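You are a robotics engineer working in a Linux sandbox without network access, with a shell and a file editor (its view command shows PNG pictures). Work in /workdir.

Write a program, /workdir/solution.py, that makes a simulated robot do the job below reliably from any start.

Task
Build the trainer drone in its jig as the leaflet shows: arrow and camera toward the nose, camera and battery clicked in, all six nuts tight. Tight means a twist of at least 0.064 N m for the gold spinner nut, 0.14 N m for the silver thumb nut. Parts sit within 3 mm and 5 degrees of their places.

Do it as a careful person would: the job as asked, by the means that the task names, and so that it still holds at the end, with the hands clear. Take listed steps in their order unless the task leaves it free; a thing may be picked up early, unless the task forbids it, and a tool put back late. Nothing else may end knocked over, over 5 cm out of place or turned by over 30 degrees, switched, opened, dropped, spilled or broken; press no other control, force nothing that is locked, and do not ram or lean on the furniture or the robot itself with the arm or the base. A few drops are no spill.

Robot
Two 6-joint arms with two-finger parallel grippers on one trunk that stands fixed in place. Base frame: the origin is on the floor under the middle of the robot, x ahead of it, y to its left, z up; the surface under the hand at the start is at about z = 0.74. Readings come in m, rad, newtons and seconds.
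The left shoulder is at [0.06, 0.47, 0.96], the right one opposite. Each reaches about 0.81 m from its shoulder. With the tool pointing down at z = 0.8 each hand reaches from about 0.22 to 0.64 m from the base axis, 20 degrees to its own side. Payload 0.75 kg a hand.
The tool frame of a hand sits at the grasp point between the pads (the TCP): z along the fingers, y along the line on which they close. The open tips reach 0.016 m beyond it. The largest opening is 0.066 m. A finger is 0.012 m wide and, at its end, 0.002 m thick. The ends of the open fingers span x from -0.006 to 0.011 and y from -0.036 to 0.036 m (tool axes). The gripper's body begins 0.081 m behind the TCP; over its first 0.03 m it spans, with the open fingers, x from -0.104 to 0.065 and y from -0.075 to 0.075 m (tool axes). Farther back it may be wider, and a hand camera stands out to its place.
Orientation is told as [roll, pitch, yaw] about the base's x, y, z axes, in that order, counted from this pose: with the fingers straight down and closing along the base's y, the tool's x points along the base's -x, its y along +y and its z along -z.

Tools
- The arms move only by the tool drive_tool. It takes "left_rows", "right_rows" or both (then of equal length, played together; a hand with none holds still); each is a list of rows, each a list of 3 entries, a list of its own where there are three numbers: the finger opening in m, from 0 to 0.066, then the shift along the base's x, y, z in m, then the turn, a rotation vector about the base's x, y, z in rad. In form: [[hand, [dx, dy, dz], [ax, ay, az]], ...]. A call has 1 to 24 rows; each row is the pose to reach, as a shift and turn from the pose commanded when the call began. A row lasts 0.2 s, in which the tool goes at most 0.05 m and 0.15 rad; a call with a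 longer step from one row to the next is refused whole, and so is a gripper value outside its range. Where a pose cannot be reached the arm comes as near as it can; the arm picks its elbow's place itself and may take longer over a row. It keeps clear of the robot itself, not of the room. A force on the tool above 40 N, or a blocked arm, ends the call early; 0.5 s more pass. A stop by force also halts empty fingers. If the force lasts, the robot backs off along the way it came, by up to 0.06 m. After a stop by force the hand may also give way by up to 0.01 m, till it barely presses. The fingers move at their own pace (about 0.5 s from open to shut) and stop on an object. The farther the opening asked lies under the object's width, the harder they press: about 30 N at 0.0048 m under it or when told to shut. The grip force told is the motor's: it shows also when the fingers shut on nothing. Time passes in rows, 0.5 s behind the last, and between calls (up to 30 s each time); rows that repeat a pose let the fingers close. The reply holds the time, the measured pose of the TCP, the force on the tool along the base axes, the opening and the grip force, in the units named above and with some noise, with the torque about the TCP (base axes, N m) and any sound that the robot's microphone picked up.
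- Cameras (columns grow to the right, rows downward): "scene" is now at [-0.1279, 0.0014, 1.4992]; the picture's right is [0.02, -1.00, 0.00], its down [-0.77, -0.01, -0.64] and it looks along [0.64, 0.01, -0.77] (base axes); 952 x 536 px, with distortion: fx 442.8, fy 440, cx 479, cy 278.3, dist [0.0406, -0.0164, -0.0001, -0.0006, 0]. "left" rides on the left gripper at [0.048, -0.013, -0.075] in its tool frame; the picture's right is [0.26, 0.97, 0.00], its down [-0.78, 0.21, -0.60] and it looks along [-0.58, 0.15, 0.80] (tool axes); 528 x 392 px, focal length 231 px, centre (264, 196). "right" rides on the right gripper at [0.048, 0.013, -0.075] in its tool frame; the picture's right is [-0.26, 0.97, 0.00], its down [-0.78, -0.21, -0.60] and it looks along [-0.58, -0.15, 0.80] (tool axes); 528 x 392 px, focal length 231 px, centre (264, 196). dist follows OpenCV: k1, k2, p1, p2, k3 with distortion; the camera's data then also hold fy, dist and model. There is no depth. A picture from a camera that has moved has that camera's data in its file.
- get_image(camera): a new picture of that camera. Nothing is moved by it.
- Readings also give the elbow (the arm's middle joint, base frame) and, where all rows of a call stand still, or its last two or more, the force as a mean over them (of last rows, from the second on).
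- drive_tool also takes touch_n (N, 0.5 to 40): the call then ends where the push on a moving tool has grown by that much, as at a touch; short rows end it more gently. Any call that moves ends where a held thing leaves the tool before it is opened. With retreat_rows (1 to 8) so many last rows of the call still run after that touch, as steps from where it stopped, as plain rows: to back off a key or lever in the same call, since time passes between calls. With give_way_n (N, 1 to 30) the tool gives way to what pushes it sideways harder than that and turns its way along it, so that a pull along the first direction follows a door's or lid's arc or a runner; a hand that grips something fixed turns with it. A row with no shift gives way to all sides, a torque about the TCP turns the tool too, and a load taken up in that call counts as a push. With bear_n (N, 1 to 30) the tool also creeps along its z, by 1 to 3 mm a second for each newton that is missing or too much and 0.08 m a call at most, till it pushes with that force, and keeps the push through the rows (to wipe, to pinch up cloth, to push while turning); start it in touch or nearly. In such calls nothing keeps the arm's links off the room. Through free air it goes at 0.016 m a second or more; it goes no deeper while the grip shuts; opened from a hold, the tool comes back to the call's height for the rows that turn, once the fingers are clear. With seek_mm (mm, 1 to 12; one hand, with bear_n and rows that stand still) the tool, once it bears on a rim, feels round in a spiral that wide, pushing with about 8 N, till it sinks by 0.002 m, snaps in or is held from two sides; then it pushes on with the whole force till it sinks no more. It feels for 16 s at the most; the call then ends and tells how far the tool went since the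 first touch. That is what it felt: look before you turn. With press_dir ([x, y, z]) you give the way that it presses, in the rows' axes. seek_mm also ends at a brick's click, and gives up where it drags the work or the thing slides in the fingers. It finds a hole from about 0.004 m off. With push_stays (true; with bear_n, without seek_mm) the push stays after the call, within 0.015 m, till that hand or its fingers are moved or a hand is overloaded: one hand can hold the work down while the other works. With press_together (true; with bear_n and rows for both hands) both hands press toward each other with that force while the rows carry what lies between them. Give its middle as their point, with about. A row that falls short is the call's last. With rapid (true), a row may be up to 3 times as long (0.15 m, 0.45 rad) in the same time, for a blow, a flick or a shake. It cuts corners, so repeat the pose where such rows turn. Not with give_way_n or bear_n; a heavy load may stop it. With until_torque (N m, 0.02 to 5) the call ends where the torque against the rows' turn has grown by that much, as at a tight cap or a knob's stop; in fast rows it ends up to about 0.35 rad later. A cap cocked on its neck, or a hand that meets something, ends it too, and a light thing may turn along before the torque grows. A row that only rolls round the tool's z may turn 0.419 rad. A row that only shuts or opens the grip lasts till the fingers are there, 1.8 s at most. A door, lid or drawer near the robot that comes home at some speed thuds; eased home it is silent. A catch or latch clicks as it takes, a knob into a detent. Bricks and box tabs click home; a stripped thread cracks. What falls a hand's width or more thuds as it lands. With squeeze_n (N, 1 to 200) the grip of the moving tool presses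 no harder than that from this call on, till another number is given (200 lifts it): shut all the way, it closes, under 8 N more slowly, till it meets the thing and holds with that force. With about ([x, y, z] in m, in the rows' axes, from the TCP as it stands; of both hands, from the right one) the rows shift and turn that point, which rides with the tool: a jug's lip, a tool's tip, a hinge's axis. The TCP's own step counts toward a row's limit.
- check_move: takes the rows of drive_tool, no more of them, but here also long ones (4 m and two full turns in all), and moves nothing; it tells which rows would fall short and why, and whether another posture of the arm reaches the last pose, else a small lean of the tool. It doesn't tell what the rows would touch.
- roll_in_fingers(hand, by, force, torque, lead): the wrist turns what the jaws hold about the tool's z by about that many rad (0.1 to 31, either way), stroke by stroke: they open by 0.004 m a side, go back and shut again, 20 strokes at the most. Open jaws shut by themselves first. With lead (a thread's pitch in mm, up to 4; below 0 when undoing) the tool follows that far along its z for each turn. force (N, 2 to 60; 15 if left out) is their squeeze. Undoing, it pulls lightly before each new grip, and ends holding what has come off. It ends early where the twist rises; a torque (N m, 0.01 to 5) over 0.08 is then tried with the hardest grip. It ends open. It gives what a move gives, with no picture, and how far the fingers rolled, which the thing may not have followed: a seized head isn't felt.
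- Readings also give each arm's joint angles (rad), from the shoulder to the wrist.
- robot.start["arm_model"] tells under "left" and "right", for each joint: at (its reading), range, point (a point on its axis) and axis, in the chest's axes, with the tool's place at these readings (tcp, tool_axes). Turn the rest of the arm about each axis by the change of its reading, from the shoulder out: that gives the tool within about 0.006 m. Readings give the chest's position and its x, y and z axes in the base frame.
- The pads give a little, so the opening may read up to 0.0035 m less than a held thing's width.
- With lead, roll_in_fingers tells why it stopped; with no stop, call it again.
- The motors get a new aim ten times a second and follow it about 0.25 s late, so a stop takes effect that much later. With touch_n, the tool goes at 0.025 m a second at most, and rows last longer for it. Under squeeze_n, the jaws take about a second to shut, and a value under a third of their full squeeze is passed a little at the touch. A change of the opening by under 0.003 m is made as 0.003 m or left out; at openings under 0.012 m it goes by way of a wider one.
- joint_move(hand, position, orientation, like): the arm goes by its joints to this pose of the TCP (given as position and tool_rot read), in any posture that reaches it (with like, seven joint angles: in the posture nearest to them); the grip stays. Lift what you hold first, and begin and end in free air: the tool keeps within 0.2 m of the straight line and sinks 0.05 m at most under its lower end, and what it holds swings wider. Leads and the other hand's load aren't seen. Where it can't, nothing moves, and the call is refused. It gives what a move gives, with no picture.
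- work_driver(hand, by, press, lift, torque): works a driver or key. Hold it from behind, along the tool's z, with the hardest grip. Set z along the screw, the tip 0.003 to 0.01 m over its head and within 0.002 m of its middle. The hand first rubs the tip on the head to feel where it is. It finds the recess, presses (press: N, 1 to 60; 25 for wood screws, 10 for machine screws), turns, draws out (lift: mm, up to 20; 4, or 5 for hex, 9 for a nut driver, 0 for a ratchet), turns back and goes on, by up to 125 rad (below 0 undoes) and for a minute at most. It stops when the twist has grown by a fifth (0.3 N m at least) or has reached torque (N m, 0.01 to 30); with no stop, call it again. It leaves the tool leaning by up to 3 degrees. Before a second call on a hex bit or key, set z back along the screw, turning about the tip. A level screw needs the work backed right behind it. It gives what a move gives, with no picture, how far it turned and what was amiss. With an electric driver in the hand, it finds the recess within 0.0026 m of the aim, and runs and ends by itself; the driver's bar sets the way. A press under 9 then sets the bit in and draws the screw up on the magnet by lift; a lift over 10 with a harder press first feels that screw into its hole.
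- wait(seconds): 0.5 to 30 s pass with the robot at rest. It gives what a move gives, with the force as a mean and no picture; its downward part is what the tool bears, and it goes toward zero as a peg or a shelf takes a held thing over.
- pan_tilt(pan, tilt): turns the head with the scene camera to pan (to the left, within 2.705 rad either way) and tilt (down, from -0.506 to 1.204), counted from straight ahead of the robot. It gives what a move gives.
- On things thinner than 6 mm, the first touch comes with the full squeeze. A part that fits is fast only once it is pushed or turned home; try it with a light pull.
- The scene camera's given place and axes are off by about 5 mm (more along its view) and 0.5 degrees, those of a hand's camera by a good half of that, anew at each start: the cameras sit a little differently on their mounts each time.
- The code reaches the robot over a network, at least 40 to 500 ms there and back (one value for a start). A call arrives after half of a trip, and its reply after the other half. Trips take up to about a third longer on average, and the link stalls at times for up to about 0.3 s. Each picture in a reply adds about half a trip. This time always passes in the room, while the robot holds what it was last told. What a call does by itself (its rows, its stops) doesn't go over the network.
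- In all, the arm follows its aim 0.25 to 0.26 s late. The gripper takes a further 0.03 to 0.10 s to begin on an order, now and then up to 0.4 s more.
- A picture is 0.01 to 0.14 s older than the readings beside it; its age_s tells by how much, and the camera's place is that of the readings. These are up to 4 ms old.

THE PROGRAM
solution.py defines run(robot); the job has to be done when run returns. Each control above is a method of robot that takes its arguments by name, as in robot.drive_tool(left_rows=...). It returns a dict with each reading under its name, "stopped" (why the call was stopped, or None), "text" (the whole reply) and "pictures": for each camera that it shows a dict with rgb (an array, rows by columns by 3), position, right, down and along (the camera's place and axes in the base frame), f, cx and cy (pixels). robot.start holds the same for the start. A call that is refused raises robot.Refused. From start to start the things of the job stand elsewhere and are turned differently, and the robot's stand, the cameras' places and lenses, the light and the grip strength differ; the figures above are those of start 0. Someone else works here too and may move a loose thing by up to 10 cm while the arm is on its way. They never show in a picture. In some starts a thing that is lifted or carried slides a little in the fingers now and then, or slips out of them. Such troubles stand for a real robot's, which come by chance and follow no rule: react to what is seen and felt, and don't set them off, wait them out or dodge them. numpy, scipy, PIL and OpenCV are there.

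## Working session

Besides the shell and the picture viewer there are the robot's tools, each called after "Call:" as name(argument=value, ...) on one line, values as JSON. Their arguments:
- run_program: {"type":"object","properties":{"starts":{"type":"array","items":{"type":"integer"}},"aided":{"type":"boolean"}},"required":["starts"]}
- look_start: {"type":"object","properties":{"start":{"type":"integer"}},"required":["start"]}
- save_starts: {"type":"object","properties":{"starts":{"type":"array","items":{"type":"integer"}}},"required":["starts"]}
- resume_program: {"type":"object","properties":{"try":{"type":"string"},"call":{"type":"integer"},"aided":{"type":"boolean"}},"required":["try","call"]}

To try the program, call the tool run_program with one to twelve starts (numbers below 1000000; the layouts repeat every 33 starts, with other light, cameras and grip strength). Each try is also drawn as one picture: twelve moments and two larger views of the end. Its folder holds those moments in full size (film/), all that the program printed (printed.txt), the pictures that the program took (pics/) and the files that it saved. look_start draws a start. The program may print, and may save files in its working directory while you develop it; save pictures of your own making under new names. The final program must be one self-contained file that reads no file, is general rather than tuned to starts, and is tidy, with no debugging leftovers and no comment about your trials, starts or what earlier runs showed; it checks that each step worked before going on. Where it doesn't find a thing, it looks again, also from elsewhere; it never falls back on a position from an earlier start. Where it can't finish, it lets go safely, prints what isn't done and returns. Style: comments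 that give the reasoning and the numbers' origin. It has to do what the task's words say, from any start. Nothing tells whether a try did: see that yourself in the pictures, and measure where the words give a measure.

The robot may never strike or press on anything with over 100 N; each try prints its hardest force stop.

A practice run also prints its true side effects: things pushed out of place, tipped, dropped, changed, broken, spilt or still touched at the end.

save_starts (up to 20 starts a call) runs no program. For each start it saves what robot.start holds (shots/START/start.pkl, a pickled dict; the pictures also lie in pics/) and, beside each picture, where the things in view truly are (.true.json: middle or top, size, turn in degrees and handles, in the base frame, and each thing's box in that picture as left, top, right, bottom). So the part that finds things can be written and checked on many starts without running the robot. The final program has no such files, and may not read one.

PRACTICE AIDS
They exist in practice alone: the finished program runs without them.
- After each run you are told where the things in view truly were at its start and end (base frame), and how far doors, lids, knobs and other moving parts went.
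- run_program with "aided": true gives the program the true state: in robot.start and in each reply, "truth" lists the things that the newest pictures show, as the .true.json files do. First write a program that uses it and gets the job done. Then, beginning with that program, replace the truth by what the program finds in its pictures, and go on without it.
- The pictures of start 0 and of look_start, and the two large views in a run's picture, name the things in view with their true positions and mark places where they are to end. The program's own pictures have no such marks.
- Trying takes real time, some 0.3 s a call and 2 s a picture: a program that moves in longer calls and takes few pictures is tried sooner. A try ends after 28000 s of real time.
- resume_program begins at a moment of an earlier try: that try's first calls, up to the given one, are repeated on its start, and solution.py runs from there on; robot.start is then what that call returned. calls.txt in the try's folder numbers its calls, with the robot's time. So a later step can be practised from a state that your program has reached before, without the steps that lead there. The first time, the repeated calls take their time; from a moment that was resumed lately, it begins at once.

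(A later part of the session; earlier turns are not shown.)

```bash
cd /workdir/dev; cat fitter.py
```

```text
from work import *
#--


class Search:
    """Where a hole may yet be, given that the pictures place it to a millimetre and that it was not under past tries."""

    def __init__(self):
        steps = np.arange(-16, 17) * 0.25 * MM
        self.places = np.stack(np.meshgrid(steps, steps), -1)
        self.odds = (1 + (norm(self.places) / (1.5 * MM)) ** 2) ** -2.5

    def aim(self):
        # The hand lands within about 0.7 mm of its aim.
        return np.r_[self.places.reshape(-1, 2)[cv2.GaussianBlur(self.odds, (0, 0), 3).argmax()], 0]

    def rule_out(self, start, end):
        """A blocked tip slides from about where it started to where it ends, and the hole was not on that way."""
        for place, share in ((start, 0.55), ((start + end) / 2, 0.45), (end, 0.55)):
            self.odds = self.odds * (1 - share * np.exp(-(norm(self.places - place[:2]) / MM) ** 4))


class Fitter(Worker):
    """Fits a part that is in the hand into the drone."""

    def host(self, kind, seat):
        if kind.host:
            return next(part for part in self.things if part.kind is kind.host)
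        return min((part for part in self.built if part.kind in ARMS), key=lambda part: norm(part.middle - seat[:3, 3]))

    def propeller_on(self, arm):
        return next((part for part in self.built if part.kind in PROPS and self.host(part.kind, part.T) is arm), None)

    def seat_on_host(self, kind, seat):
        """A seat of the leaflet, moved along with the part that locates it."""
        host = self.host(kind, seat)
        drawn = [T for other, place in seats_in(self.jig) if other is host.kind for T in alike(other, place)] or [self.jig]
        return host.T @ inv(min(drawn, key=lambda T: abs(T - host.T).sum())) @ seat

    def sway_of(self, part):
        """The way in which a part on a motor moves when the arm swivels on its pins, which have a few degrees of play."""
        return unit(np.cross(UP, (part.T - self.jig)[:3, 3])) * (part.kind.host is None)

    def unseat(self, part):
        self.built.remove(part)
        self.last_carried = Part(part.kind, part.T)
        self.loose.append(self.last_carried)

    def joined(self, parts):
        """Several parts as one shape in the jig's frame."""
        return Shape([solid for part in parts for solid in moved(part.kind.shape.solids, inv(self.jig) @ part.T)])

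    def frame(self, but=None):
        """The jig and what is built in it, without the propellers, which spin, and their nuts."""
        return self.joined(part for part in self.fixtures[:1] + self.built if part is not but and part.kind.host or part.kind is JIG)

    def locate_frame(self, shots, site, error):
        """How the frame appears shifted round a site from the hand's present posture."""
        T, match, length = fit(shots, self.frame(), error @ self.jig, [], [1.5 * MM, 1.5 * MM, MM] + [0.003] * 3, (5, 3, 2), 400,
                               prior=self.jig, pivot=apply(inv(self.jig), site))
        log('frame', show(pose((T @ inv(self.jig))[:3, :3], apply(T @ inv(self.jig), site) - site)), match, length)  #D
        return T @ inv(self.jig)

    def locate(self, shot, host, site, error):
        """The same for one part of the frame, which has some play in it, or for a propeller, which may have spun."""
        error = self.locate_frame([shot], site, error)
        others = [(part.kind.shape, error @ part.T) for part in self.fixtures[:1] + self.built if part is not host]
        if host.kind in PROPS:
            H, match, length = max((fit([shot], host.kind.shape, error @ host.T @ pose(rot_z(yaw)), others,
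                                        [2.5 * MM, 2.5 * MM, 0.2 * MM, 0.002, 0.002, 0.1], (8, 5, 3, 2), 200)
                                    for yaw in np.radians(np.arange(-60, 60, 10))), key=lambda found: found[1])
            log('hub', show(inv(error @ host.T) @ H), match, length)  #D
            note('sight', shot, [(shot.hand.load.kind.shape, shot.tool @ shot.hand.load.T), (host.kind.shape, H)], others + [(shot.fingers, shot.tool)])  #D
            return shifted(error, (H - error @ host.T)[:3, 3] * (match > 0.4))
        sd = [0.4 * MM, 0.4 * MM, 0.1 * MM, 0.001, 0.001, 0.008 if host.kind in ARMS else 0.004]
        H, match, length = fit([shot], host.kind.shape, error @ host.T, others, sd, (3, 2), pivot=host.kind.mates.mean(0))
        log('host', show(inv(error @ host.T) @ H), match, length)  #D
        load = shot.hand.load  #D
        note('sight', shot, ([(load.kind.shape, shot.tool @ load.T)] if load else []) + [(host.kind.shape, H)], others + [(shot.fingers, shot.tool)])  #D
        return H @ inv(host.T)

    def sight(self, hand, host, error):
        """Looks at the load and at the part that takes it."""
        shot, load = hand.look(), hand.load
        self.weigh_up(hand, shot)
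        # What lies behind the load changes its match by less than a third.
        if load.match < max(0.3, 0.6 * hand.best_match):
            raise Trouble(f'the {load.kind.name} has turned in the fingers')
        shot.covered = shot.covered | cv2.dilate(shot.mask([(load.kind.shape, shot.tool @ load.T)]), np.ones((5, 5), np.uint8))
        return self.locate(shot, host, apply(shot.tool @ load.T, load.kind.marks.mean(0)), error)

    def engage(self, hand, seat):
        """Pecks with the load until it goes onto its pins or between its walls. Returns the seat as the hand sees it.

        Each peck is aimed some 9 mm past the first touch, so that the soft arm presses with a few newtons if blocked.
        """
        load, search, error, level = hand.load, Search(), np.eye(4), -np.inf
        kind, host = load.kind, self.host(load.kind, seat)
        if kind is SPINNER:
            # The motor is hidden by then, but the blades point to its shaft.
            host = self.propeller_on(host)

        def tool(height, aside=0):
            return shifted(error @ seat, height * UP + aside) @ inv(load.T)

        def offset():
            return apply(hand.T @ load.T, kind.mates) - apply(error @ seat, kind.mates)

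        def peck(aside, depth):
            """Goes over a spot and down on it. Returns where the way down began."""
            above, near, below = (tool(height, aside) for height in (
                kind.entry + 0.007, kind.entry + 0.004, max(kind.entry - depth, -0.003)))
            if kind.fold:
                start = aside
                hand.follow(np.vstack([hand.line(near, 0.04), hand.line(below, 0.03, near)]), free=False)
            else:
                # A nut has so little play that the joints' slack is first taken up downward, in a move of its own.
                hand.follow(np.vstack([hand.line(above, 0.04), hand.line(near, 0.03, above)]))
                start = offset().mean(0)
                hand.go(below, 0.03, free=False)
            log('peck', aside[:2] * 1e3, (start * 1e3).round(1), offset().ravel().round(4) * 1e3, (apply(hand.T, PAD)[2] - level) * 1e3)  #D
            return start

        def low():
            return offset()[:, 2].max() < kind.inside or apply(hand.T, PAD)[2] < level

        self.travel(hand, tool(kind.entry + 0.015))
        error = self.sight(hand, host, error)
        self.easiest(hand, [(seat, 0)])
        hand.go(tool(kind.entry + 0.004), 0.05)
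        error = self.sight(hand, host, error)
        if not kind.fold:
            # A nut sinks by only a few millimetres, and once it is on, lifting it lifts the drone. So the height of the
            # stud's end is first felt with the nut's rim, sideways of the direction in which the soft arm slides.
            peck(4.2 * MM * unit(np.cross(UP, seat[:3, 3] - SHOULDER[hand.side])), 0.005)
            level = apply(hand.T, PAD)[2] - 0.6 * kind.entry
            error = self.sight(hand, host, error)
            log('probed', offset().ravel().round(4) * 1e3)  #D
            if low() and norm(offset()[0, :2]) < 1.7 * MM:
                return error @ seat
        for attempt in range(24):
            start = peck(search.aim(), 0.009)
            if kind in CLICKING and (low() or hand.clicked or attempt == 3):
                # What is held right over its socket can bear the 8 N with which the robot feels round for it.
                if not (low() or hand.clicked):
                    hand.bear(8, seek_mm=4)
                    log('felt', offset().ravel().round(4) * 1e3)  #D
                return error @ seat
            if low() or attempt % 4 == 3:
                error = self.sight(hand, host, error)
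                log('seen', attempt, offset().ravel().round(4) * 1e3)  #D
                # A nut also gets that low by sliding off the side of its stud, and is then 7 mm or more aside.
                if low() and (kind.fold or norm(offset()[0, :2]) < 4 * MM):
                    return error @ seat
            search.rule_out(start, offset().mean(0))
        raise Trouble(f'the {kind.name} does not go in')

    def click_in(self, hand, seat):
        """Presses the load ever harder until it clicks. After that it is fast, and lifting it would lift the drone."""
        for _ in range(3):
            try:
                self.engage(hand, seat)
            except Trouble:
                if not hand.clicked:
                    raise
            for newtons in (12, 16, 20, 24, 26):
                if not hand.clicked:
                    hand.bear(newtons)
            hand.bear(1)
            if hand.clicked:
                return
            self.lift(hand)
        raise Trouble(f'the {hand.load.kind.name} does not click in')

    def insert(self, hand, seat):
        """Takes the load home and lets it go."""
        load, hand.clicked = hand.load, False
        kind = load.kind
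        seat = self.easiest(hand, [(T, 0.2 * gap(T, seat)[1]) for T in alike(kind, seat)])
        if kind in CLICKING:
            self.click_in(hand, seat)
        else:
            seen = self.engage(hand, seat)
            mark(self, 'engaged')  #D
            if kind in PROPS:
                hand.go(shifted(hand.T, (seen - hand.T @ load.T)[2, 3] * UP), 0.04, free=False)
            elif kind.entry > 0.006 and kind.fold:
                hand.go(shifted(seen, -0.003 * UP) @ inv(load.T), 0.04, free=False)
            log('down', show(inv(seen) @ hand.T @ load.T))  #D
        self.let_go(hand)
        return Part(kind, seat)

    def pictures_of(self, hand, point, distance, shape):
        """Two pictures of a point of the drone, their cameras placed so that they agree on a shape in the jig's frame."""
        shots = self.overlook(hand, point, distance)
        for shot in shots:
            T = fit([shot], shape, self.jig, [], [2 * MM] * 3 + [0.005] * 3, (5, 3, 2), 400, pivot=apply(inv(self.jig), point))[0]
            shot.T = self.jig @ inv(T) @ shot.T
        return shots

    def measure(self, hand, part):
        """Looks at a built part from two sides. Returns its best fit in its seat, its best fit at all, and the pictures."""
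        kind, seat, frame = part.kind, part.T, self.frame(part)
        shots, others = self.pictures_of(hand, part.middle, max(0.15, 2.2 * kind.shape.radius), frame), [(frame, self.jig)]
        starts, play = [seat], 0.7 * MM
        if kind in PROPS:
            spun = (fit(shots, kind.shape, seat @ pose(rot_z(yaw)), others, [2 * MM, 2 * MM, MM, 0.01, 0.01, 0.2], (8, 4), 100)
                    for yaw in np.radians(np.arange(0, 120, 8)))
            seat = pose(rot_z(yaw_of(max(spun, key=lambda found: found[1])[0])), seat[:3, 3])
        if kind in ARMS:
            starts = [turned(seat, rot_z(yaw), apply(seat, kind.mates.mean(0))) for yaw in (0, 0.03, -0.03)]
        elif kind in PROPS:
            starts, play = [shifted(seat, aside * MM * self.sway_of(part)) for aside in (0, 3.5, -3.5)], 1.5 * MM
        seated = max((fit(shots, kind.shape, T, others, [play, play, 0.1 * MM, 0.001, 0.001, 0.03], (4, 3, 2), pivot=kind.mates.mean(0))
                      for T in starts), key=lambda found: found[1])
        free = max((fit(shots, kind.shape, shifted(seated[0], lift * UP), others, [3 * MM] * 3 + [0.06] * 3, (8, 5, 3, 2))
                    for lift in np.linspace(0, kind.entry, 3)), key=lambda found: found[1])
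        log('PLACED', kind.name, show(inv(seat) @ seated[0]), seated[1], 'free', show(inv(seat) @ free[0]), free[1])  #D
        for shot in shots: note('check ' + kind.name, shot, [(kind.shape, seated[0]), (kind.shape, free[0])], others)  #D
        return Part(kind, *seated[:2]), Part(kind, *free[:2]), shots

    def check(self, hand, part):
        """Makes sure that a part sits in its place; if not, it counts as loose again."""
        kind = part.kind
        seated, free, shots = self.measure(hand, part)
        if max(seated.match, free.match) < 0.3:
            self.lose(part)
        off = norm(apply(free.T, kind.mates) - apply(seated.T, kind.mates)).max()
        askew = free.match > seated.match + 0.03 and off > 2.5 * MM
        if askew or kind is BOARD and gap(arrow_way(seated, shots), seated.T)[1] > 1:
            part.T = free.T
            self.unseat(part)
            raise Trouble(f'the {kind.name} does not sit right')
        part.T = seated.T
        if not kind.host:
            self.swivel(self.host(kind, part.T), part.T[:3, 3])

    def find_nut(self, shots, nut, guess, others, rise):
        """The pose of a nut on its stud, which may be higher or lower than a guess by rise.

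        A motor sways by up to 8 mm, and the gold nut on it shows better by its colour than by its edges.
        """
        gold, sway = nut.kind is SPINNER, self.sway_of(nut)
        sd = np.r_[0.8 * MM + 1.5 * MM * abs(sway[:2]), rise, 0.003, 0.003, 0.001]
        starts = [0 * UP, rise * UP, -rise * UP] + [aside * MM * sway for aside in (3, -3, 6.5, -6.5) if gold]
        found = max((Part(nut.kind, *fit(shots, nut.kind.shape, shifted(guess, start), others, sd, (5, 3, 2))[:2]) for start in starts),
                    key=lambda seen: seen.match + gold * seen.painted(shots))
        for shot in shots: note('nut', shot, [found.body], others)  #D
        log('   match', found.match, found.painted(shots))  #D
        if (found.painted(shots) if gold else found.match) < 0.2:
            self.lose(nut)
        return found.T

    def view_nut(self, nut):
        """Measures a nut on its stud from above."""
        frame = self.frame(nut)
        shots = self.pictures_of(self.nearest(nut.middle), nut.middle, 0.15, frame)
        nut.T = self.find_nut(shots, nut, nut.T, [(frame, self.jig)], 1.5 * MM)

    def swivel(self, arm, point):
        """Notes that a motor arm has turned on its pins so that its shaft stands under a point."""
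        pins = apply(arm.T, arm.kind.mates.mean(0))
        arm.T = turned(arm.T, rot_z(math.atan2(*(point - pins)[1::-1]) - yaw_of(arm.T)), pins)
        propeller = self.propeller_on(arm)
        if propeller:
            propeller.T = pose(propeller.T[:3, :3], apply(arm.T, np.array([MOTOR_X, 0, MOTOR]) * MM))
```

```bash
cd /workdir/dev; cat screw.py
```

```text
from fitter import *
#--
PITCH = 0.8 * MM
# For each kind of nut: its width, the twist that counts as tight, and the squeeze for tightening. The pads slip at
# 0.4 to 0.7 times the squeeze times the width, which is well over that twist and too little to strip the thread.
NUTS = {THUMB_NUT: (19.6 * MM, 0.14, 28), SPINNER: (13.8 * MM, 0.064, 19)}
# How high above a nut's seat the fingertips may stay (mm), each with a cost: the pads roll off a nut that stands
# still the sooner, the less of it they cover. At 9.3 mm they pass over the battery's fence.
TIP_HEIGHTS = {THUMB_NUT: {3.5: 0.0, 5.0: 0.15, 6.5: 0.35, 9.3: 1.7}, SPINNER: {3.5: 0.0, 5.0: 0.5}}
HEADING_STEP = math.radians(4)
# The pictures give a nut's height to within this.
HEIGHT_DOUBT = 1.2 * MM
# A nut that stands lower than this may be on its seat already.
NEARLY_DOWN = 2.8 * MM


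def best_stroke(hands, room, kind, seat, firm):
    """The hand, its first pose and the angle for a clockwise sweep round a nut, at one lean and with ease.

    A light stroke is as long as fits in one call, 128 degrees. A firm one is deep, and ends after 48 degrees.
    """
    best, longest, width = (-np.inf, None, None, 0), 12 if firm else 32, NUTS[kind][0]
    for hand, (low, price), lean in itertools.product(hands, TIP_HEIGHTS[kind].items(), np.radians(np.arange(-44, 61, 4))):
        # At a forward lean the camera looks down along the nut, and tells its height badly.
        price = price if firm else 0.2 * price + 0.3 * (lean > 0.25)
        if math.log(longest) - price < best[0]:
            continue
        headings = bearing(hand, seat[:3, 3]) - HEADING_STEP * np.arange(-67, 68)
        R = tool_turn(0, lean)
        tools = np.array([pose(rot_z(heading), seat[:3, 3]) for heading in headings]) @ pose(R, (low * MM + tip_drop(lean)) * UP - R @ PAD)
        q, cost = hand.joints_for(tools), strain(hand, tools)
        ok = cost < 0.8
        for opening in (width, width + 8 * MM):
            ok[ok] = room.headroom(hand_at(tools[ok], opening), 2) > MM
        # The hand may be 3 mm low, and a finger that opens against the battery's fence drags the drone out of its jig.
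        opens = ok.copy()
        opens[ok] = room.headroom(hand_at(tools[ok], width + 9 * MM), 2) > 3.2 * MM
        steps, run = abs(np.diff(q, axis=0)), 0
        for i in range(1, len(tools)):
            run = min(run + 1, longest) if ok[i] and ok[i - 1] and steps[i - 1].max() < 0.25 else 0
            if run > 2:
                # The less the shoulder has to move, the truer the stroke.
                worth = (math.log(run - 1.5) - price - 1.5 * (not opens[i]) - 0.8 * cost[i - run:i + 1].max()
                         - 15 * steps[i - run:i, 1].mean())
                best = max(best, (worth, hand, tools[i - run], run * HEADING_STEP), key=lambda stroke: stroke[0])
    return best[1:]


class Runner:
    """Turns a nut clockwise, stroke by stroke. The tool cannot stand upright so far out, so it sweeps round a cone.

    Its poses are laid out round the nut's seat. error is how the jig appears shifted to the hand in this posture.
    """

    def __init__(self, fitter, nut, seat, firm):
        self.fitter, self.nut, self.seat, self.firm = fitter, nut, seat, firm
        self.error, self.centre = np.eye(4), np.zeros(3)
        self.width, self.tight, self.squeeze = NUTS[nut.kind]
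        self.hand, self.first, self.sweep = best_stroke(fitter.hands, fitter.room(nut), nut.kind, seat, firm)
        if self.hand is None:
            raise Trouble(f'no hand can turn the {nut.kind.name}')
        log('stroke', self.hand.side, math.degrees(self.sweep), 'lean', math.degrees(math.acos(-self.first[2, 2])) * np.sign(self.first[2, 0]), 'firm' * firm, 'pad', (apply(self.first, PAD)[2] - seat[2, 3]) * 1e3)  #D
        self.sway = fitter.sway_of(nut)
        # Some 6 degrees of each stroke go into the slack of the wrist and the pads.
        self.drop = PITCH * (self.sweep - 0.1) / (2 * math.pi)
        self.lay_out(self.sweep)

    def lay_out(self, sweep):
        """Divides a sweep into rows of 8 degrees, with three shorter ones at each end."""
        count = np.arange(round(sweep / (2 * HEADING_STEP)) + 3)
        shares = np.cumsum(np.r_[0, np.minimum(4, 1 + np.minimum(count, count[::-1]))])
        self.shares = shares / shares[-1]
        self.laid_out = np.array([turned(self.first, rot_z(-sweep * share), self.seat[:3, 3]) for share in self.shares])

    @property
    def tools(self):
        return pose(None, self.centre) @ self.laid_out

    @property
    def height(self):
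        return self.nut.T[2, 3] - self.seat[2, 3]

    @property
    def twist(self):
        """The twist about the nut's axis. Only the torque about the tool's own is free of the large joints' friction."""
        axis = self.hand.reading[:3, 2]
        return self.hand.reply[self.hand.side + '_ft_torque'] @ axis / axis[2]

    def miss(self, k):
        return apply(self.hand.T, PAD) - apply(self.tools[k], PAD)

    def path_through(self, tools):
        """Joint angles for some poses and a last, slight clockwise roll, so that the wrist's friction always reads alike."""
        path = self.hand.joints_for(tools)
        return np.vstack([path, path[-1] + (0, 0, 0, 0, 0, 0.02 * MIRROR[self.hand.side])])

    def approach(self):
        """Comes down round the nut at the sweep's end, and looks at it from there and from the sweep's start."""
        hand, fitter = self.hand, self.fitter
        hand.opening = self.width + 0.013
        fitter.travel(hand, shifted(self.tools[-1], 0.025 * UP))
        shots = [hand.look()]
        self.error = fitter.locate_frame(shots, self.nut.middle, self.error)
        self.aim_at(shots)
        hand.opening = self.width + 0.010
        hand.go(self.tools[-1], 0.04, free=False)
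        shots = self.look_both_ways()
        self.error = fitter.locate_frame(shots, self.nut.middle, self.error)
        self.aim_at(shots)

    def aim_at(self, shots):
        """Measures the nut, and centres the strokes on it. A motor arm that has swivelled is drawn back a little."""
        fitter, nut = self.fitter, self.nut
        others = [(part.kind.shape, self.error @ part.T) for part in fitter.fixtures[:1] + fitter.built if part.kind not in PROPS and part is not nut]
        # Only the two ends of a long stroke differ enough for their pictures to give a height.
        gauges = len(shots) > 1 and not self.firm
        T = fitter.find_nut(shots, nut, self.error @ nut.T, others, (2 if gauges else 0.3) * MM)
        log('nut', self.height * 1e3, '->', ((inv(self.error @ self.seat) @ T)[:3, 3] * 1e3).round(1), truth('nut', self.seat))  #D
        nut.T = pose(self.seat[:3, :3], (inv(self.error) @ T)[:3, 3])
        if gauges:
            nut.to_go = max(0.0, self.height) + HEIGHT_DOUBT
        swivel = (nut.T - self.seat)[:3, 3] @ self.sway
        # While the nut stands high, the fingers keep farther from what lies below.
        rise = 0.5 * np.clip(self.height - 2 * MM, 0, 3.5 * MM)
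        self.centre = T[:3, 3] - self.seat[:3, 3] + (rise - self.height) * UP - np.clip(swivel, -MM, MM) * self.sway

    def swing_back(self):
        """Opens the fingers and goes back to the sweep's start in an arch, which keeps them off what lies below."""
        hand = self.hand
        arch = np.array([shifted(T, 4 * MM * UP * math.sin(math.pi * share) ** 0.5) for T, share in zip(self.tools, self.shares)])
        path = self.path_through(arch[::-1])
        back = hand.leads(path)
        hand.send([back[0], self.width + 0.009, *back[1:], back[-1], back[-1]])
        hand.learn_aim(path[-1])

    def look_both_ways(self):
        first = self.hand.look()
        self.swing_back()
        return [first, self.hand.look()]

    def get_round(self):
        """Makes sure that the open fingers stand round the nut at the sweep's start."""
        if norm(self.miss(0)) > 2.5 * MM:
            log('  again', self.miss(0) * 1e3)  #D
            self.hand.go(shifted(self.tools[0], 0.008 * UP), 0.05)
            self.hand.go(self.tools[0], 0.04)
            if self.hand.settle(self.tools[0]) > 4 * MM:
                raise Trouble(f'the fingers do not get round the {self.nut.kind.name}')

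    def stroke(self, squeeze):
        """Grips the nut and sweeps round. Returns by how much the twist then exceeds that on the open hand."""
        hand, idle = self.hand, self.twist
        self.get_round()
        start = self.miss(0)  #D
        self.nut.T, self.nut.to_go = shifted(self.nut.T, -np.clip(self.height, 0, self.drop) * UP), self.nut.to_go - self.drop
        # The hand bears down a little while it grips, so as not to lift the drone. No nut takes as much as 0.8 N m.
        ahead = hand.leads(self.path_through(pose(None, -0.7 * MM * UP) @ self.tools))
        try:
            hand.send([0.0, ahead[0], *ahead, ahead[-1]], squeeze_n=squeeze, until_torque=0.8)
        except Stopped:
            # Mostly the pads have rolled off the nut, which they do only when it stands still.
            self.nut.to_go -= PITCH / 2
            raise
        log('  stroke', squeeze, (start * 1e3).round(1), (self.miss(-1) * 1e3).round(1), hand.width * 1e3, hand.reply[hand.side + '_grip_force'], 'tz', self.twist, idle, self.twist - idle)  #D
        if abs(hand.width - self.width) > 3.5 * MM or heard(hand.reply, 'crack'):
            raise Trouble(f'the {self.nut.kind.name} gives way')
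        return self.twist - idle

    def turn(self, drop, squeeze, astray=np.inf):
        """Strokes that should lower the nut by drop, unless one ends astray, and a look. Returns the drop that is due."""
        for count in range(1, math.ceil(drop / self.drop) + 1):
            self.stroke(squeeze)
            if count * self.drop >= drop or norm(self.miss(-1)[:2]) > astray:
                break
            self.swing_back()
        self.hand.send([self.width + 0.009] * 2)
        self.aim_at(self.look_both_ways())
        return count * self.drop

    def run_down(self, lowest):
        """Turns the nut down to a height with a light grip, looking after every two turns at the most."""
        before, due, stalls = self.height, 0.0, 0
        while self.height > lowest + 0.3 * MM:
            due += self.turn(min(2 * PITCH, self.height - lowest), 10 + 3 * stalls, 3 * MM)
            if due > PITCH:
                stalls += before - self.height < 0.4 * due
                before, due = self.height, 0.0
            if stalls and self.height < NEARLY_DOWN:
                return
            if stalls > 2:
                if self.height > THREAD[self.nut.kind] - MM:
                    self.fitter.unseat(self.nut)
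                raise Trouble(f'the {self.nut.kind.name} does not run down')

    def feel(self):
        """The twist that the nut holds. It rises and falls with the nut's facets, so the strokes differ in length."""
        twists = []
        for share in (1.0, 0.8, 0.6) * 2:
            self.lay_out(share * self.sweep)
            twists.append(self.stroke(self.squeeze))
            self.swing_back()
        self.lay_out(self.sweep)
        log('  FEEL', np.round(twists, 2))  #D
        return sorted(twists)[-2]

    def tighten(self):
        """Makes the strokes that are still to go, in the last of which the pads slip, and measures the twist.

        The wrist's torque is a rough gauge, so it also does if the nut has had three more turns than it has room for.
        """
        while self.nut.to_go > -3 * PITCH:
            drop = min(PITCH, self.nut.to_go - 4 * self.drop)
            if drop < self.drop and self.feel() > self.tight:
                return
            self.turn(drop if drop >= self.drop else PITCH / 2, self.squeeze)

    def draw(self, shift):
        """Grips the nut and draws it aside.

        That takes up to 6 N, for which the soft arm has to aim up to 25 mm farther, and about 2 mm spring back.
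        """
        hand, way = self.hand, unit(shift)
        self.centre = self.centre + np.clip((self.nut.T - self.seat)[:3, 3] @ self.sway, -MM, MM) * self.sway
        self.get_round()
        hand.send([0.0] * 3, squeeze_n=self.squeeze)
        start = hand.T
        for reach in np.arange(0.005, 0.03, 0.003):
            hand.go(shifted(start, reach * (way - 0.15 * UP)), 0.03, free=False)
            log('  draw', reach * 1e3, (hand.T - start)[:3, 3] * 1e3)  #D
            if (hand.T - start)[:3, 3] @ way > norm(shift) + 0.5 * MM:
                break
        self.fitter.let_go(hand)
```

```bash
cd /workdir; cat tmp/f.sh; bash tmp/f.sh 049_start136 476 770 'peck\|host\|frame \|refit\|in view\|flat' 190 | head -150
```

```text
awk -v a=$2 -v b=$3 '$1>=a && $1<=b' /workdir/runs/$1*/out.txt | grep -v "${4:-refit\|settle\|STOP\|MARK\|frame \[\|host \[\|  stroke \|  flat\|grasp miss}" | cut -c1-${5:-140}
 479 PLACED battery plate [-0.1 -0.4 0.8 | 0.1 -0.0 -0.2] 0.67 free [-0.1 -0.3 1.0 | 0.5 -0.2 -0.1] 0.68
 479 MARK step clock 1080 cpu 87 wall 656 step 9
 485 inspect thumb nut [-0.8 0.4 -0.8 | 0.0 -0.1 -60.7] 0.71 foot -0.79 tilt 0.03 at [ 0.306 -0.011  0.746]
 485 move thumb nut right 0.55 True [557.3 -51.3 810.3 | 0.1 -0.1 -105.4] hold [0. 0. 8.] lean 23.98
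 490   settle [-0.919  0.098  0.512]
 490 grasp miss [0.5 -0.9 -0.3 | 0.0 0.1 -0.1]
 491 closed 18.70 of 19.60 [1.0 -0.7 0.6 | 0.1 0.3 -0.3]
 493 in hand [0.0 -0.2 1.1 | 0.1 -0.1 0.4] 0.75 18.70
 493    slid [-0.2 -0.3 1.7 | 0.1 -0.1 0.5] 0.75
 493 MARK held clock 1109 cpu 88 wall 665 step 9
 496 in hand [0.6 0.2 -0.3 | 0.1 -0.1 0.4] 0.80 18.70
 496    slid [0.8 0.2 -0.5 | 0.1 0.0 0.4] 0.80
 498 in hand [0.7 0.2 -0.4 | 0.1 -0.1 0.5] 0.77 18.70
 498    slid [0.9 0.2 -0.6 | 0.1 -0.0 0.5] 0.76
 501 in hand [0.7 0.2 -0.3 | 0.1 -0.1 0.4] 0.80 18.70
 501    slid [0.6 0.2 -0.2 | 0.1 -0.2 0.3] 0.81
 501 probed [-1.9  2.9  8.4]
 504 in hand [2.0 -0.3 1.0 | 0.1 -0.0 0.4] 0.63 17.70
 504    slid [2.3 -0.3 0.7 | 0.1 0.0 0.3] 0.63
 504 seen 0 [6.8 2.9 2.6]
 511 in hand [2.1 -0.3 0.9 | 0.1 0.0 0.3] 0.65 17.70
 511    slid [2.4 -0.3 0.4 | 0.0 0.0 0.3] 0.65
 511 seen 3 [1.  3.1 6.5]
 520 in hand [2.1 -0.3 0.8 | 0.1 -0.0 0.4] 0.68 17.70
 520    slid [2.3 -0.3 0.6 | 0.1 -0.1 0.3] 0.68
 520 seen 7 [3.1 1.9 4.3]
 520 MARK engaged clock 1161 cpu 89 wall 694 step 9
 520 down [-3.6 -0.2 4.3 | -0.2 0.8 0.5]
 522 stroke right 112.00 lean -40.00  pad 14.81
 525    match 0.40 0.41
 525 nut 5.31 -> [0.8 0.6 5.6] ([0.559, -0.05], 0.809, 43.0, 27)
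 529    match 0.42 0.61
 529 nut 5.59 -> [2.7 0.5 5.7] ([0.559, -0.05], 0.809, 43.0, 27)
 530   stroke 10 [ 0.2 -0.6  0.1] [ 1.6 -3.5  0.7] 20.40 8.60 tz 0.09 -0.06 0.15
 534    match 0.28 0.33
 534 nut 5.47 -> [2.2 1.6 4.6] 
 535   stroke 10 [-0.6 -1.2  0.6] [ 1.2 -2.4  3.3] 0.00 0.00 tz 0.17 0.01 0.15
 535 TROUBLE the thumb nut gives way 
 535 MARK trouble clock 1204 cpu 90 wall 711 step 9
 541 bear 12 [507.982 -47.476 822.459] [ 3.3  1.2 17.3]
 542 bear 1 [507.21  -47.898 822.576] [-2.4 -2.6  6.3]
 543 stroke right 112.00 lean -40.00  pad 14.81
 545    match 0.22 0.37
 545 nut 4.32 -> [2.1 1.6 4.1] 
 549    match 0.30 0.33
 549 nut 4.08 -> [1.9 0.9 2.1] 
 550   stroke 10 [ 1.2 -1.6 -1. ] [-1.3  0.8 -1.6] 4.40 11.40 tz 0.11 0.10 0.01
 550 TROUBLE the thumb nut gives way 
 550 MARK trouble clock 1247 cpu 91 wall 731 step 9
 553 MARK step clock 1253 cpu 91 wall 735 step 10
 561 inspect thumb nut [0.1 -0.5 -0.9 | -0.0 0.1 0.6] 0.74 foot -0.86 tilt 0.01 at [0.292 0.245 0.746]
 561 move thumb nut left 0.57 True [453.3 -50.6 810.2 | -0.1 -0.1 59.6] hold [0. 0. 8.] lean 29.99
 566   settle [ 0.509 -0.027 -1.023]
 567   settle [ 0.763  0.299 -0.838]
 567 grasp miss [-1.1 -0.3 0.4 | 0.1 -0.0 0.3]
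 568 closed 18.70 of 19.60 [-0.8 -0.3 0.2 | 0.1 -0.0 0.3]
 570 in hand [-0.4 0.0 -0.2 | -0.1 0.1 -0.4] 0.73 18.70
 570    slid [-0.8 0.1 0.3 | -0.0 -0.0 -0.3] 0.73
 570 MARK held clock 1293 cpu 93 wall 747 step 10
 572 in hand [-0.6 -0.0 -0.5 | -0.1 0.1 -0.5] 0.76 18.40
 572    slid [-0.5 -0.1 -0.6 | -0.1 0.2 -0.5] 0.76
 574 in hand [-0.6 -0.1 -0.5 | -0.1 0.1 -0.4] 0.77 18.40
 574    slid [-0.5 -0.1 -0.7 | -0.1 0.2 -0.5] 0.78
 577 in hand [-0.7 -0.1 -1.0 | -0.1 0.0 -0.4] 0.77 18.40
 577    slid [-0.5 -0.2 -1.2 | -0.1 0.1 -0.5] 0.77
 577 probed [5.4 1.8 9. ]
 580 in hand [-1.1 -0.1 -1.1 | -0.1 0.1 -0.3] 0.78 18.40
 580    slid [-1.2 -0.1 -0.9 | -0.1 0.0 -0.2] 0.78
 580 seen 0 [0.2 1.8 0.5]
 580 MARK engaged clock 1310 cpu 94 wall 757 step 10
 580 down [1.6 0.7 0.5 | -0.8 0.3 -0.4]
 582 stroke right 128.00 lean -4.00  pad 12.64
 587    match 0.68 0.86
 587 nut 5.16 -> [-0.2  0.9  5.9] ([0.453, -0.05], 0.811, 74.0, 0)
 591    match 0.63 0.84
 591 nut 5.94 -> [0.5 0.7 5.6] ([0.453, -0.05], 0.811, 74.0, 0)
 592   stroke 10 [ 0.9 -1.1 -1.7] [-1.1  0.6 -2.3] 18.40 8.00 tz 0.06 0.05 0.01
 594   stroke 10 [-0.6 -0.7 -0.5] [-1.2  0.6 -2.1] 18.40 8.20 tz 0.06 0.05 0.01
 596   stroke 10 [ 0.9 -0.4 -1.2] [-1.1  0.7 -2.6] 18.00 9.90 tz 0.12 0.07 0.05
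 598   stroke 10 [-0.  -0.  -0.4] [-0.6  0.2 -2.4] 18.40 8.20 tz 0.07 0.01 0.06
 600   stroke 10 [ 0.2 -0.4 -0.4] [-1.4  0.3 -1.8] 18.00 9.00 tz 0.01 0.08 -0.06
 602   stroke 10 [-0.5 -0.9 -0.5] [-0.7  0.4 -1.1] 18.00 9.10 tz 0.01 0.13 -0.11
 606    match 0.62 0.82
 606 nut 3.93 -> [0.7 1.3 4.1] ([0.453, -0.05], 0.809, 10.0, 0)
 607   stroke 10 [ 0.5 -0.7 -0.5] [-0.9 -0.1 -2.4] 18.00 8.90 tz 0.07 -0.02 0.09
 609   stroke 10 [ 0.3  0.1 -0. ] [-0.1 -0.  -1.9] 18.40 8.50 tz 0.04 -0.03 0.08
 611   stroke 10 [-0.8 -0.1  0.6] [-0.5 -0.2 -0.1] 18.00 9.40 tz 0.03 0.01 0.02
 613   stroke 10 [-0.4 -0.7  0.7] [-0.5  0.3 -1. ] 18.40 8.10 tz 0.07 0.05 0.02
 615   stroke 10 [ 0.1 -0.2 -0.3] [-1.2 -0.2 -2.6] 18.00 9.50 tz 0.07 0.03 0.04
 617   stroke 10 [-0.2 -0.8  1.6] [-1.6  0.7 -1.1] 18.00 9.30 tz 0.02 0.05 -0.03
 621    match 0.59 0.75
 621 nut 2.49 -> [0.4 1.6 2. ] ([0.453, -0.05], 0.807, -81.0, 0)
 622 stroke right 44.00 lean -12.00 firm pad 8.97
 625    match 0.61 0.85
 625 nut 2.03 -> [-0.   1.4  2.6] ([0.453, -0.05], 0.807, -81.0, 0)
 629    match 0.65 0.78
 629 nut 2.64 -> [0.2 1.3 2.5] ([0.453, -0.05], 0.807, -81.0, 0)
 630   stroke 28 [ 1.3 -0.   2.1] [ 0.3 -0.9  2. ] 17.70 24.40 tz 0.05 0.03 0.02
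 632   stroke 28 [-0.  -0.1  1.3] [ 0.5 -0.9  1.1] 17.70 26.00 tz -0.00 -0.01 0.01
 633   again [-0.365  1.262  2.26 ]
 635   settle [0.153 0.902 0.835]
 636   stroke 28 [0.2 0.9 0.8] [ 0.1 -0.7  0.6] 17.70 26.10 tz 0.01 0.10 -0.09
 638   stroke 28 [ 0.1  0.5 -0.9] [ 0.  -0.6 -0.7] 17.70 26.70 tz 0.03 0.08 -0.06
 640   stroke 28 [0.3 0.5 0.9] [ 0.5 -0.9  0.8] 17.70 26.30 tz 0.02 0.10 -0.08
 642   stroke 28 [ 0.5 -0.4  0.6] [ 0.4 -0.8  0.5] 17.70 25.30 tz 0.01 0.01 0.01
 644   stroke 28 [0.  0.3 0.3] [-0.  -1.7  0. ] 17.70 25.70 tz 0.04 0.09 -0.04
 646   stroke 28 [ 0.  -0.3 -0.1] [-0.2 -0.7 -0.5] 17.70 25.80 tz 0.11 -0.01 0.12
 648   stroke 28 [-0.3  0.7  0.6] [-0.3 -0.7  0.4] 17.70 26.30 tz 0.02 0.04 -0.02
 650   stroke 28 [0.4 0.4 0.4] [ 1.  -1.8  0.2] 17.70 25.60 tz 0.06 0.08 -0.03
 654    match 0.65 0.69
 654 nut 1.61 -> [-1.  1.  2.] ([0.453, -0.05], 0.806, -178.0, 0)
 655   stroke 28 [ 0.7 -0.3 -0.6] [ 0.3 -0.7 -0.8] 17.70 25.90 tz 0.05 0.09 -0.04
 657   stroke 28 [0.1 0.2 0.9] [ 0.2 -0.3 -0.8] 17.70 25.80 tz -0.02 0.10 -0.12
 659   stroke 28 [-0.9 -0.9 -0. ] [-0.2  0.1 -0.1] 17.70 26.50 tz 0.01 0.06 -0.05
 661   stroke 28 [0.3 0.4 0.4] [ 0.3 -0.1  0. ] 17.70 25.80 tz 0.03 0.06 -0.03
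 663   stroke 28 [-0.5  0.3 -0.7] [-0.8 -0.7 -0.9] 17.70 26.10 tz 0.03 0.05 -0.02
 665   stroke 28 [-0.7 -0.1 -0.2] [ 0.1  0.2 -0.4] 17.70 25.40 tz 0.04 0.03 0.01
 667   stroke 28 [-0.2 -0.2  0.8] [ 0.2 -0.2  0.5] 17.70 25.40 tz 0.08 0.03 0.05
 669   stroke 28 [ 0.6 -0.3  0.1] [-0.1 -0.4 -0.1] 17.70 25.20 tz 0.12 0.04 0.08
 671   stroke 28 [-0.3  0.3  1. ] [-0.1 -0.2 -0.1] 17.70 25.40 tz 0.12 0.09 0.03
 673   stroke 28 [ 0.4 -0.2  0.7] [-0.1  0.   0.1] 17.70 26.00 tz 0.13 0.06 0.08
 677    match 0.60 0.64
 677 nut 1.12 -> [-0.8  1.3  1. ] ([0.453, -0.05], 0.805, 94.0, 0)
 678   stroke 28 [-0.3 -0.7  0.5] [-0.9 -0.2 -0.5] 18.00 25.40 tz 0.30 0.03 0.27
 680   stroke 28 [-0.8  0.1 -0.3] [-0.2 -0.2 -0.4] 18.40 26.70 tz 0.28 0.04 0.23
 682   stroke 28 [ 0.1 -0.2 -0. ] [-2.1  0.4 -0.6] 17.70 23.60 tz 0.27 0.07 0.20
 684   stroke 28 [-0.2 -0.5  0.4] [ 0.  -0.5 -0.1] 17.70 24.30 tz 0.29 0.11 0.18
 686   stroke 28 [-0.3  0.6  0.1] [-1.1 -0.3 -0.4] 19.00 29.00 tz 0.12 0.08 0.05
 688   stroke 28 [ 0.  -0.1  1.5] [ 0.8 -0.6  0.5] 19.00 25.50 tz 0.17 0.07 0.09
 690   stroke 28 [ 0.4 -0.8  0.5] [-0.3 -0.4 -0.3] 18.70 25.70 tz 0.23 0.10 0.13
 692   stroke 28 [0.  0.5 0.6] [ 0.2 -0.5 -0.2] 18.70 25.70 tz 0.22 0.03 0.19
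 694   stroke 28 [-0.1 -0.7  0.1] [ 0.8 -0.5 -0.6] 18.70 25.50 tz 0.23 0.10 0.13
 696   stroke 28 [-0.8 -0.6 -0.5] [-0.4 -0.4 -1. ] 18.70 25.10 tz 0.29 0.02 0.27
 700    match 0.61 0.65
 700 nut 0.19 -> [-0.5  1.2  0.7] ([0.453, -0.05], 0.805, -32.0, 0)
 701   stroke 28 [-0.8  0.5 -0.9] [-0.4 -0.2 -1.3] 18.40 25.60 tz 0.23 -0.03 0.26
 703   stroke 28 [-1.  -1.1 -0.1] [-1.1  0.1 -0.6] 18.40 24.90 tz 0.28 -0.03 0.30
 705   stroke 28 [-1.2  0.8 -0.1] [-0.  -0.3 -0.8] 18.00 24.50 tz 0.27 0.06 0.21
 707   stroke 28 [ 0.4 -0.4  0.2] [-0.8 -0.1 -0.5] 18.00 24.60 tz 0.32 0.02 0.30
 711    match 0.61 0.61
 711 nut 0.35 -> [-0.5  1.1  0.6] ([0.453, -0.05], 0.805, -39.0, 0)
 712   stroke 28 [-0.1 -0.  -1.1] [-0.  -0.3 -1.2] 17.70 23.90 tz 0.33 0.04 0.30
 714   stroke 28 [0.6 0.1 0.2] [ 0.4 -0.3 -0.1] 18.00 25.80 tz -0.05 0.04 -0.09
 716   stroke 28 [ 0.6 -0.5  0.6] [ 0.2 -0.3  0.2] 18.70 27.90 tz 0.05 0.07 -0.01
 717   again [-0.938  0.584 -3.3  ]
 719   settle [-0.937 -0.936 -1.014]
 720   settle [0.115 0.173 1.585]
 722   stroke 28 [ 0.2  0.1 -0.1] [ 1.2 -0.8 -0.6] 17.70 24.90 tz 0.20 0.07 0.13
 724   stroke 28 [0.7 0.  0.2] [-0.5 -0.1 -0.1] 18.40 28.00 tz -0.05 0.04 -0.09
 726   stroke 28 [0.2 0.5 0.5] [ 0.3 -0.4 -0. ] 18.70 29.90 tz 0.11 0.06 0.05
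```

```bash
cd /workdir; ls runs/049_start136*/ | head -20; cat tmp/nv.py; ls runs/049_start136*/pics | wc -l; ls runs/049_start136*/film
```

```text
calls.txt
film
film.png
marks
notes
out.txt
pics
printed.txt
replies.txt
solution.py
truth.txt
"""nv.py run cols size(auto crop px or scale) patterns... -> tmp/m.png"""
import sys;sys.path.insert(0,'/workdir/dev')
from dbg import *;from parts import *
K={k.name:k.shape for k in list(KIT)+[JIG,RACK,PEG_BOARD,LEAFLET]}
def loadnote(f):
    d,B,O=pickle.load(open(f,'rb'));v=View.__new__(View);v.__dict__.update(d);v.covered=np.zeros(v.rgb.shape[:2],np.uint8)
    dec=lambda L:[(K[s] if isinstance(s,str) else Shape(s),T) for s,T in L]
    return v,dec(B),dec(O)
if __name__=='__main__':
    run=glob.glob(f'/workdir/runs/{sys.argv[1]}*')[0];sc=float(sys.argv[3]);ims=[]
    for pat in sys.argv[4:]:
        if '-' in pat and pat.replace('-','').isdigit():
            a,b=map(int,pat.split('-'));F=[f for f in sorted(glob.glob(run+'/notes/*')) if a<=int(f.split('/')[-1][:4])<=b]
        else: F=sorted(glob.glob(f'{run}/notes/*{pat}*'))
        for f in F:
            v,B,O=loadnote(f);n=f.split('/')[-1][:-4];crop=None
            if sc>20 and B:
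                uv=v.pixels(apply(B[0][1],np.vstack([B[0][0].a,B[0][0].b])));c=np.r_[np.maximum(uv.min(0)-30,0),np.minimum(uv.max(0)+30,v.size)].astype(int)
                if min(c[2]-c[0],c[3]-c[1])>10: crop=c
            ims.append(draw(v,B,sc,crop,O,n[:4]+n[9:]))
    mont(ims,'/workdir/tmp/m.png',int(sys.argv[2]));print(len(ims))
2938
00_0s.png
01_254s.png
02_963s.png
03_2201s.png
04_3050s.png
05_4122s.png
06_4925s.png
07_5864s.png
08_6576s.png
09_7267s.png
10_7990s.png
11_8626s.png
```

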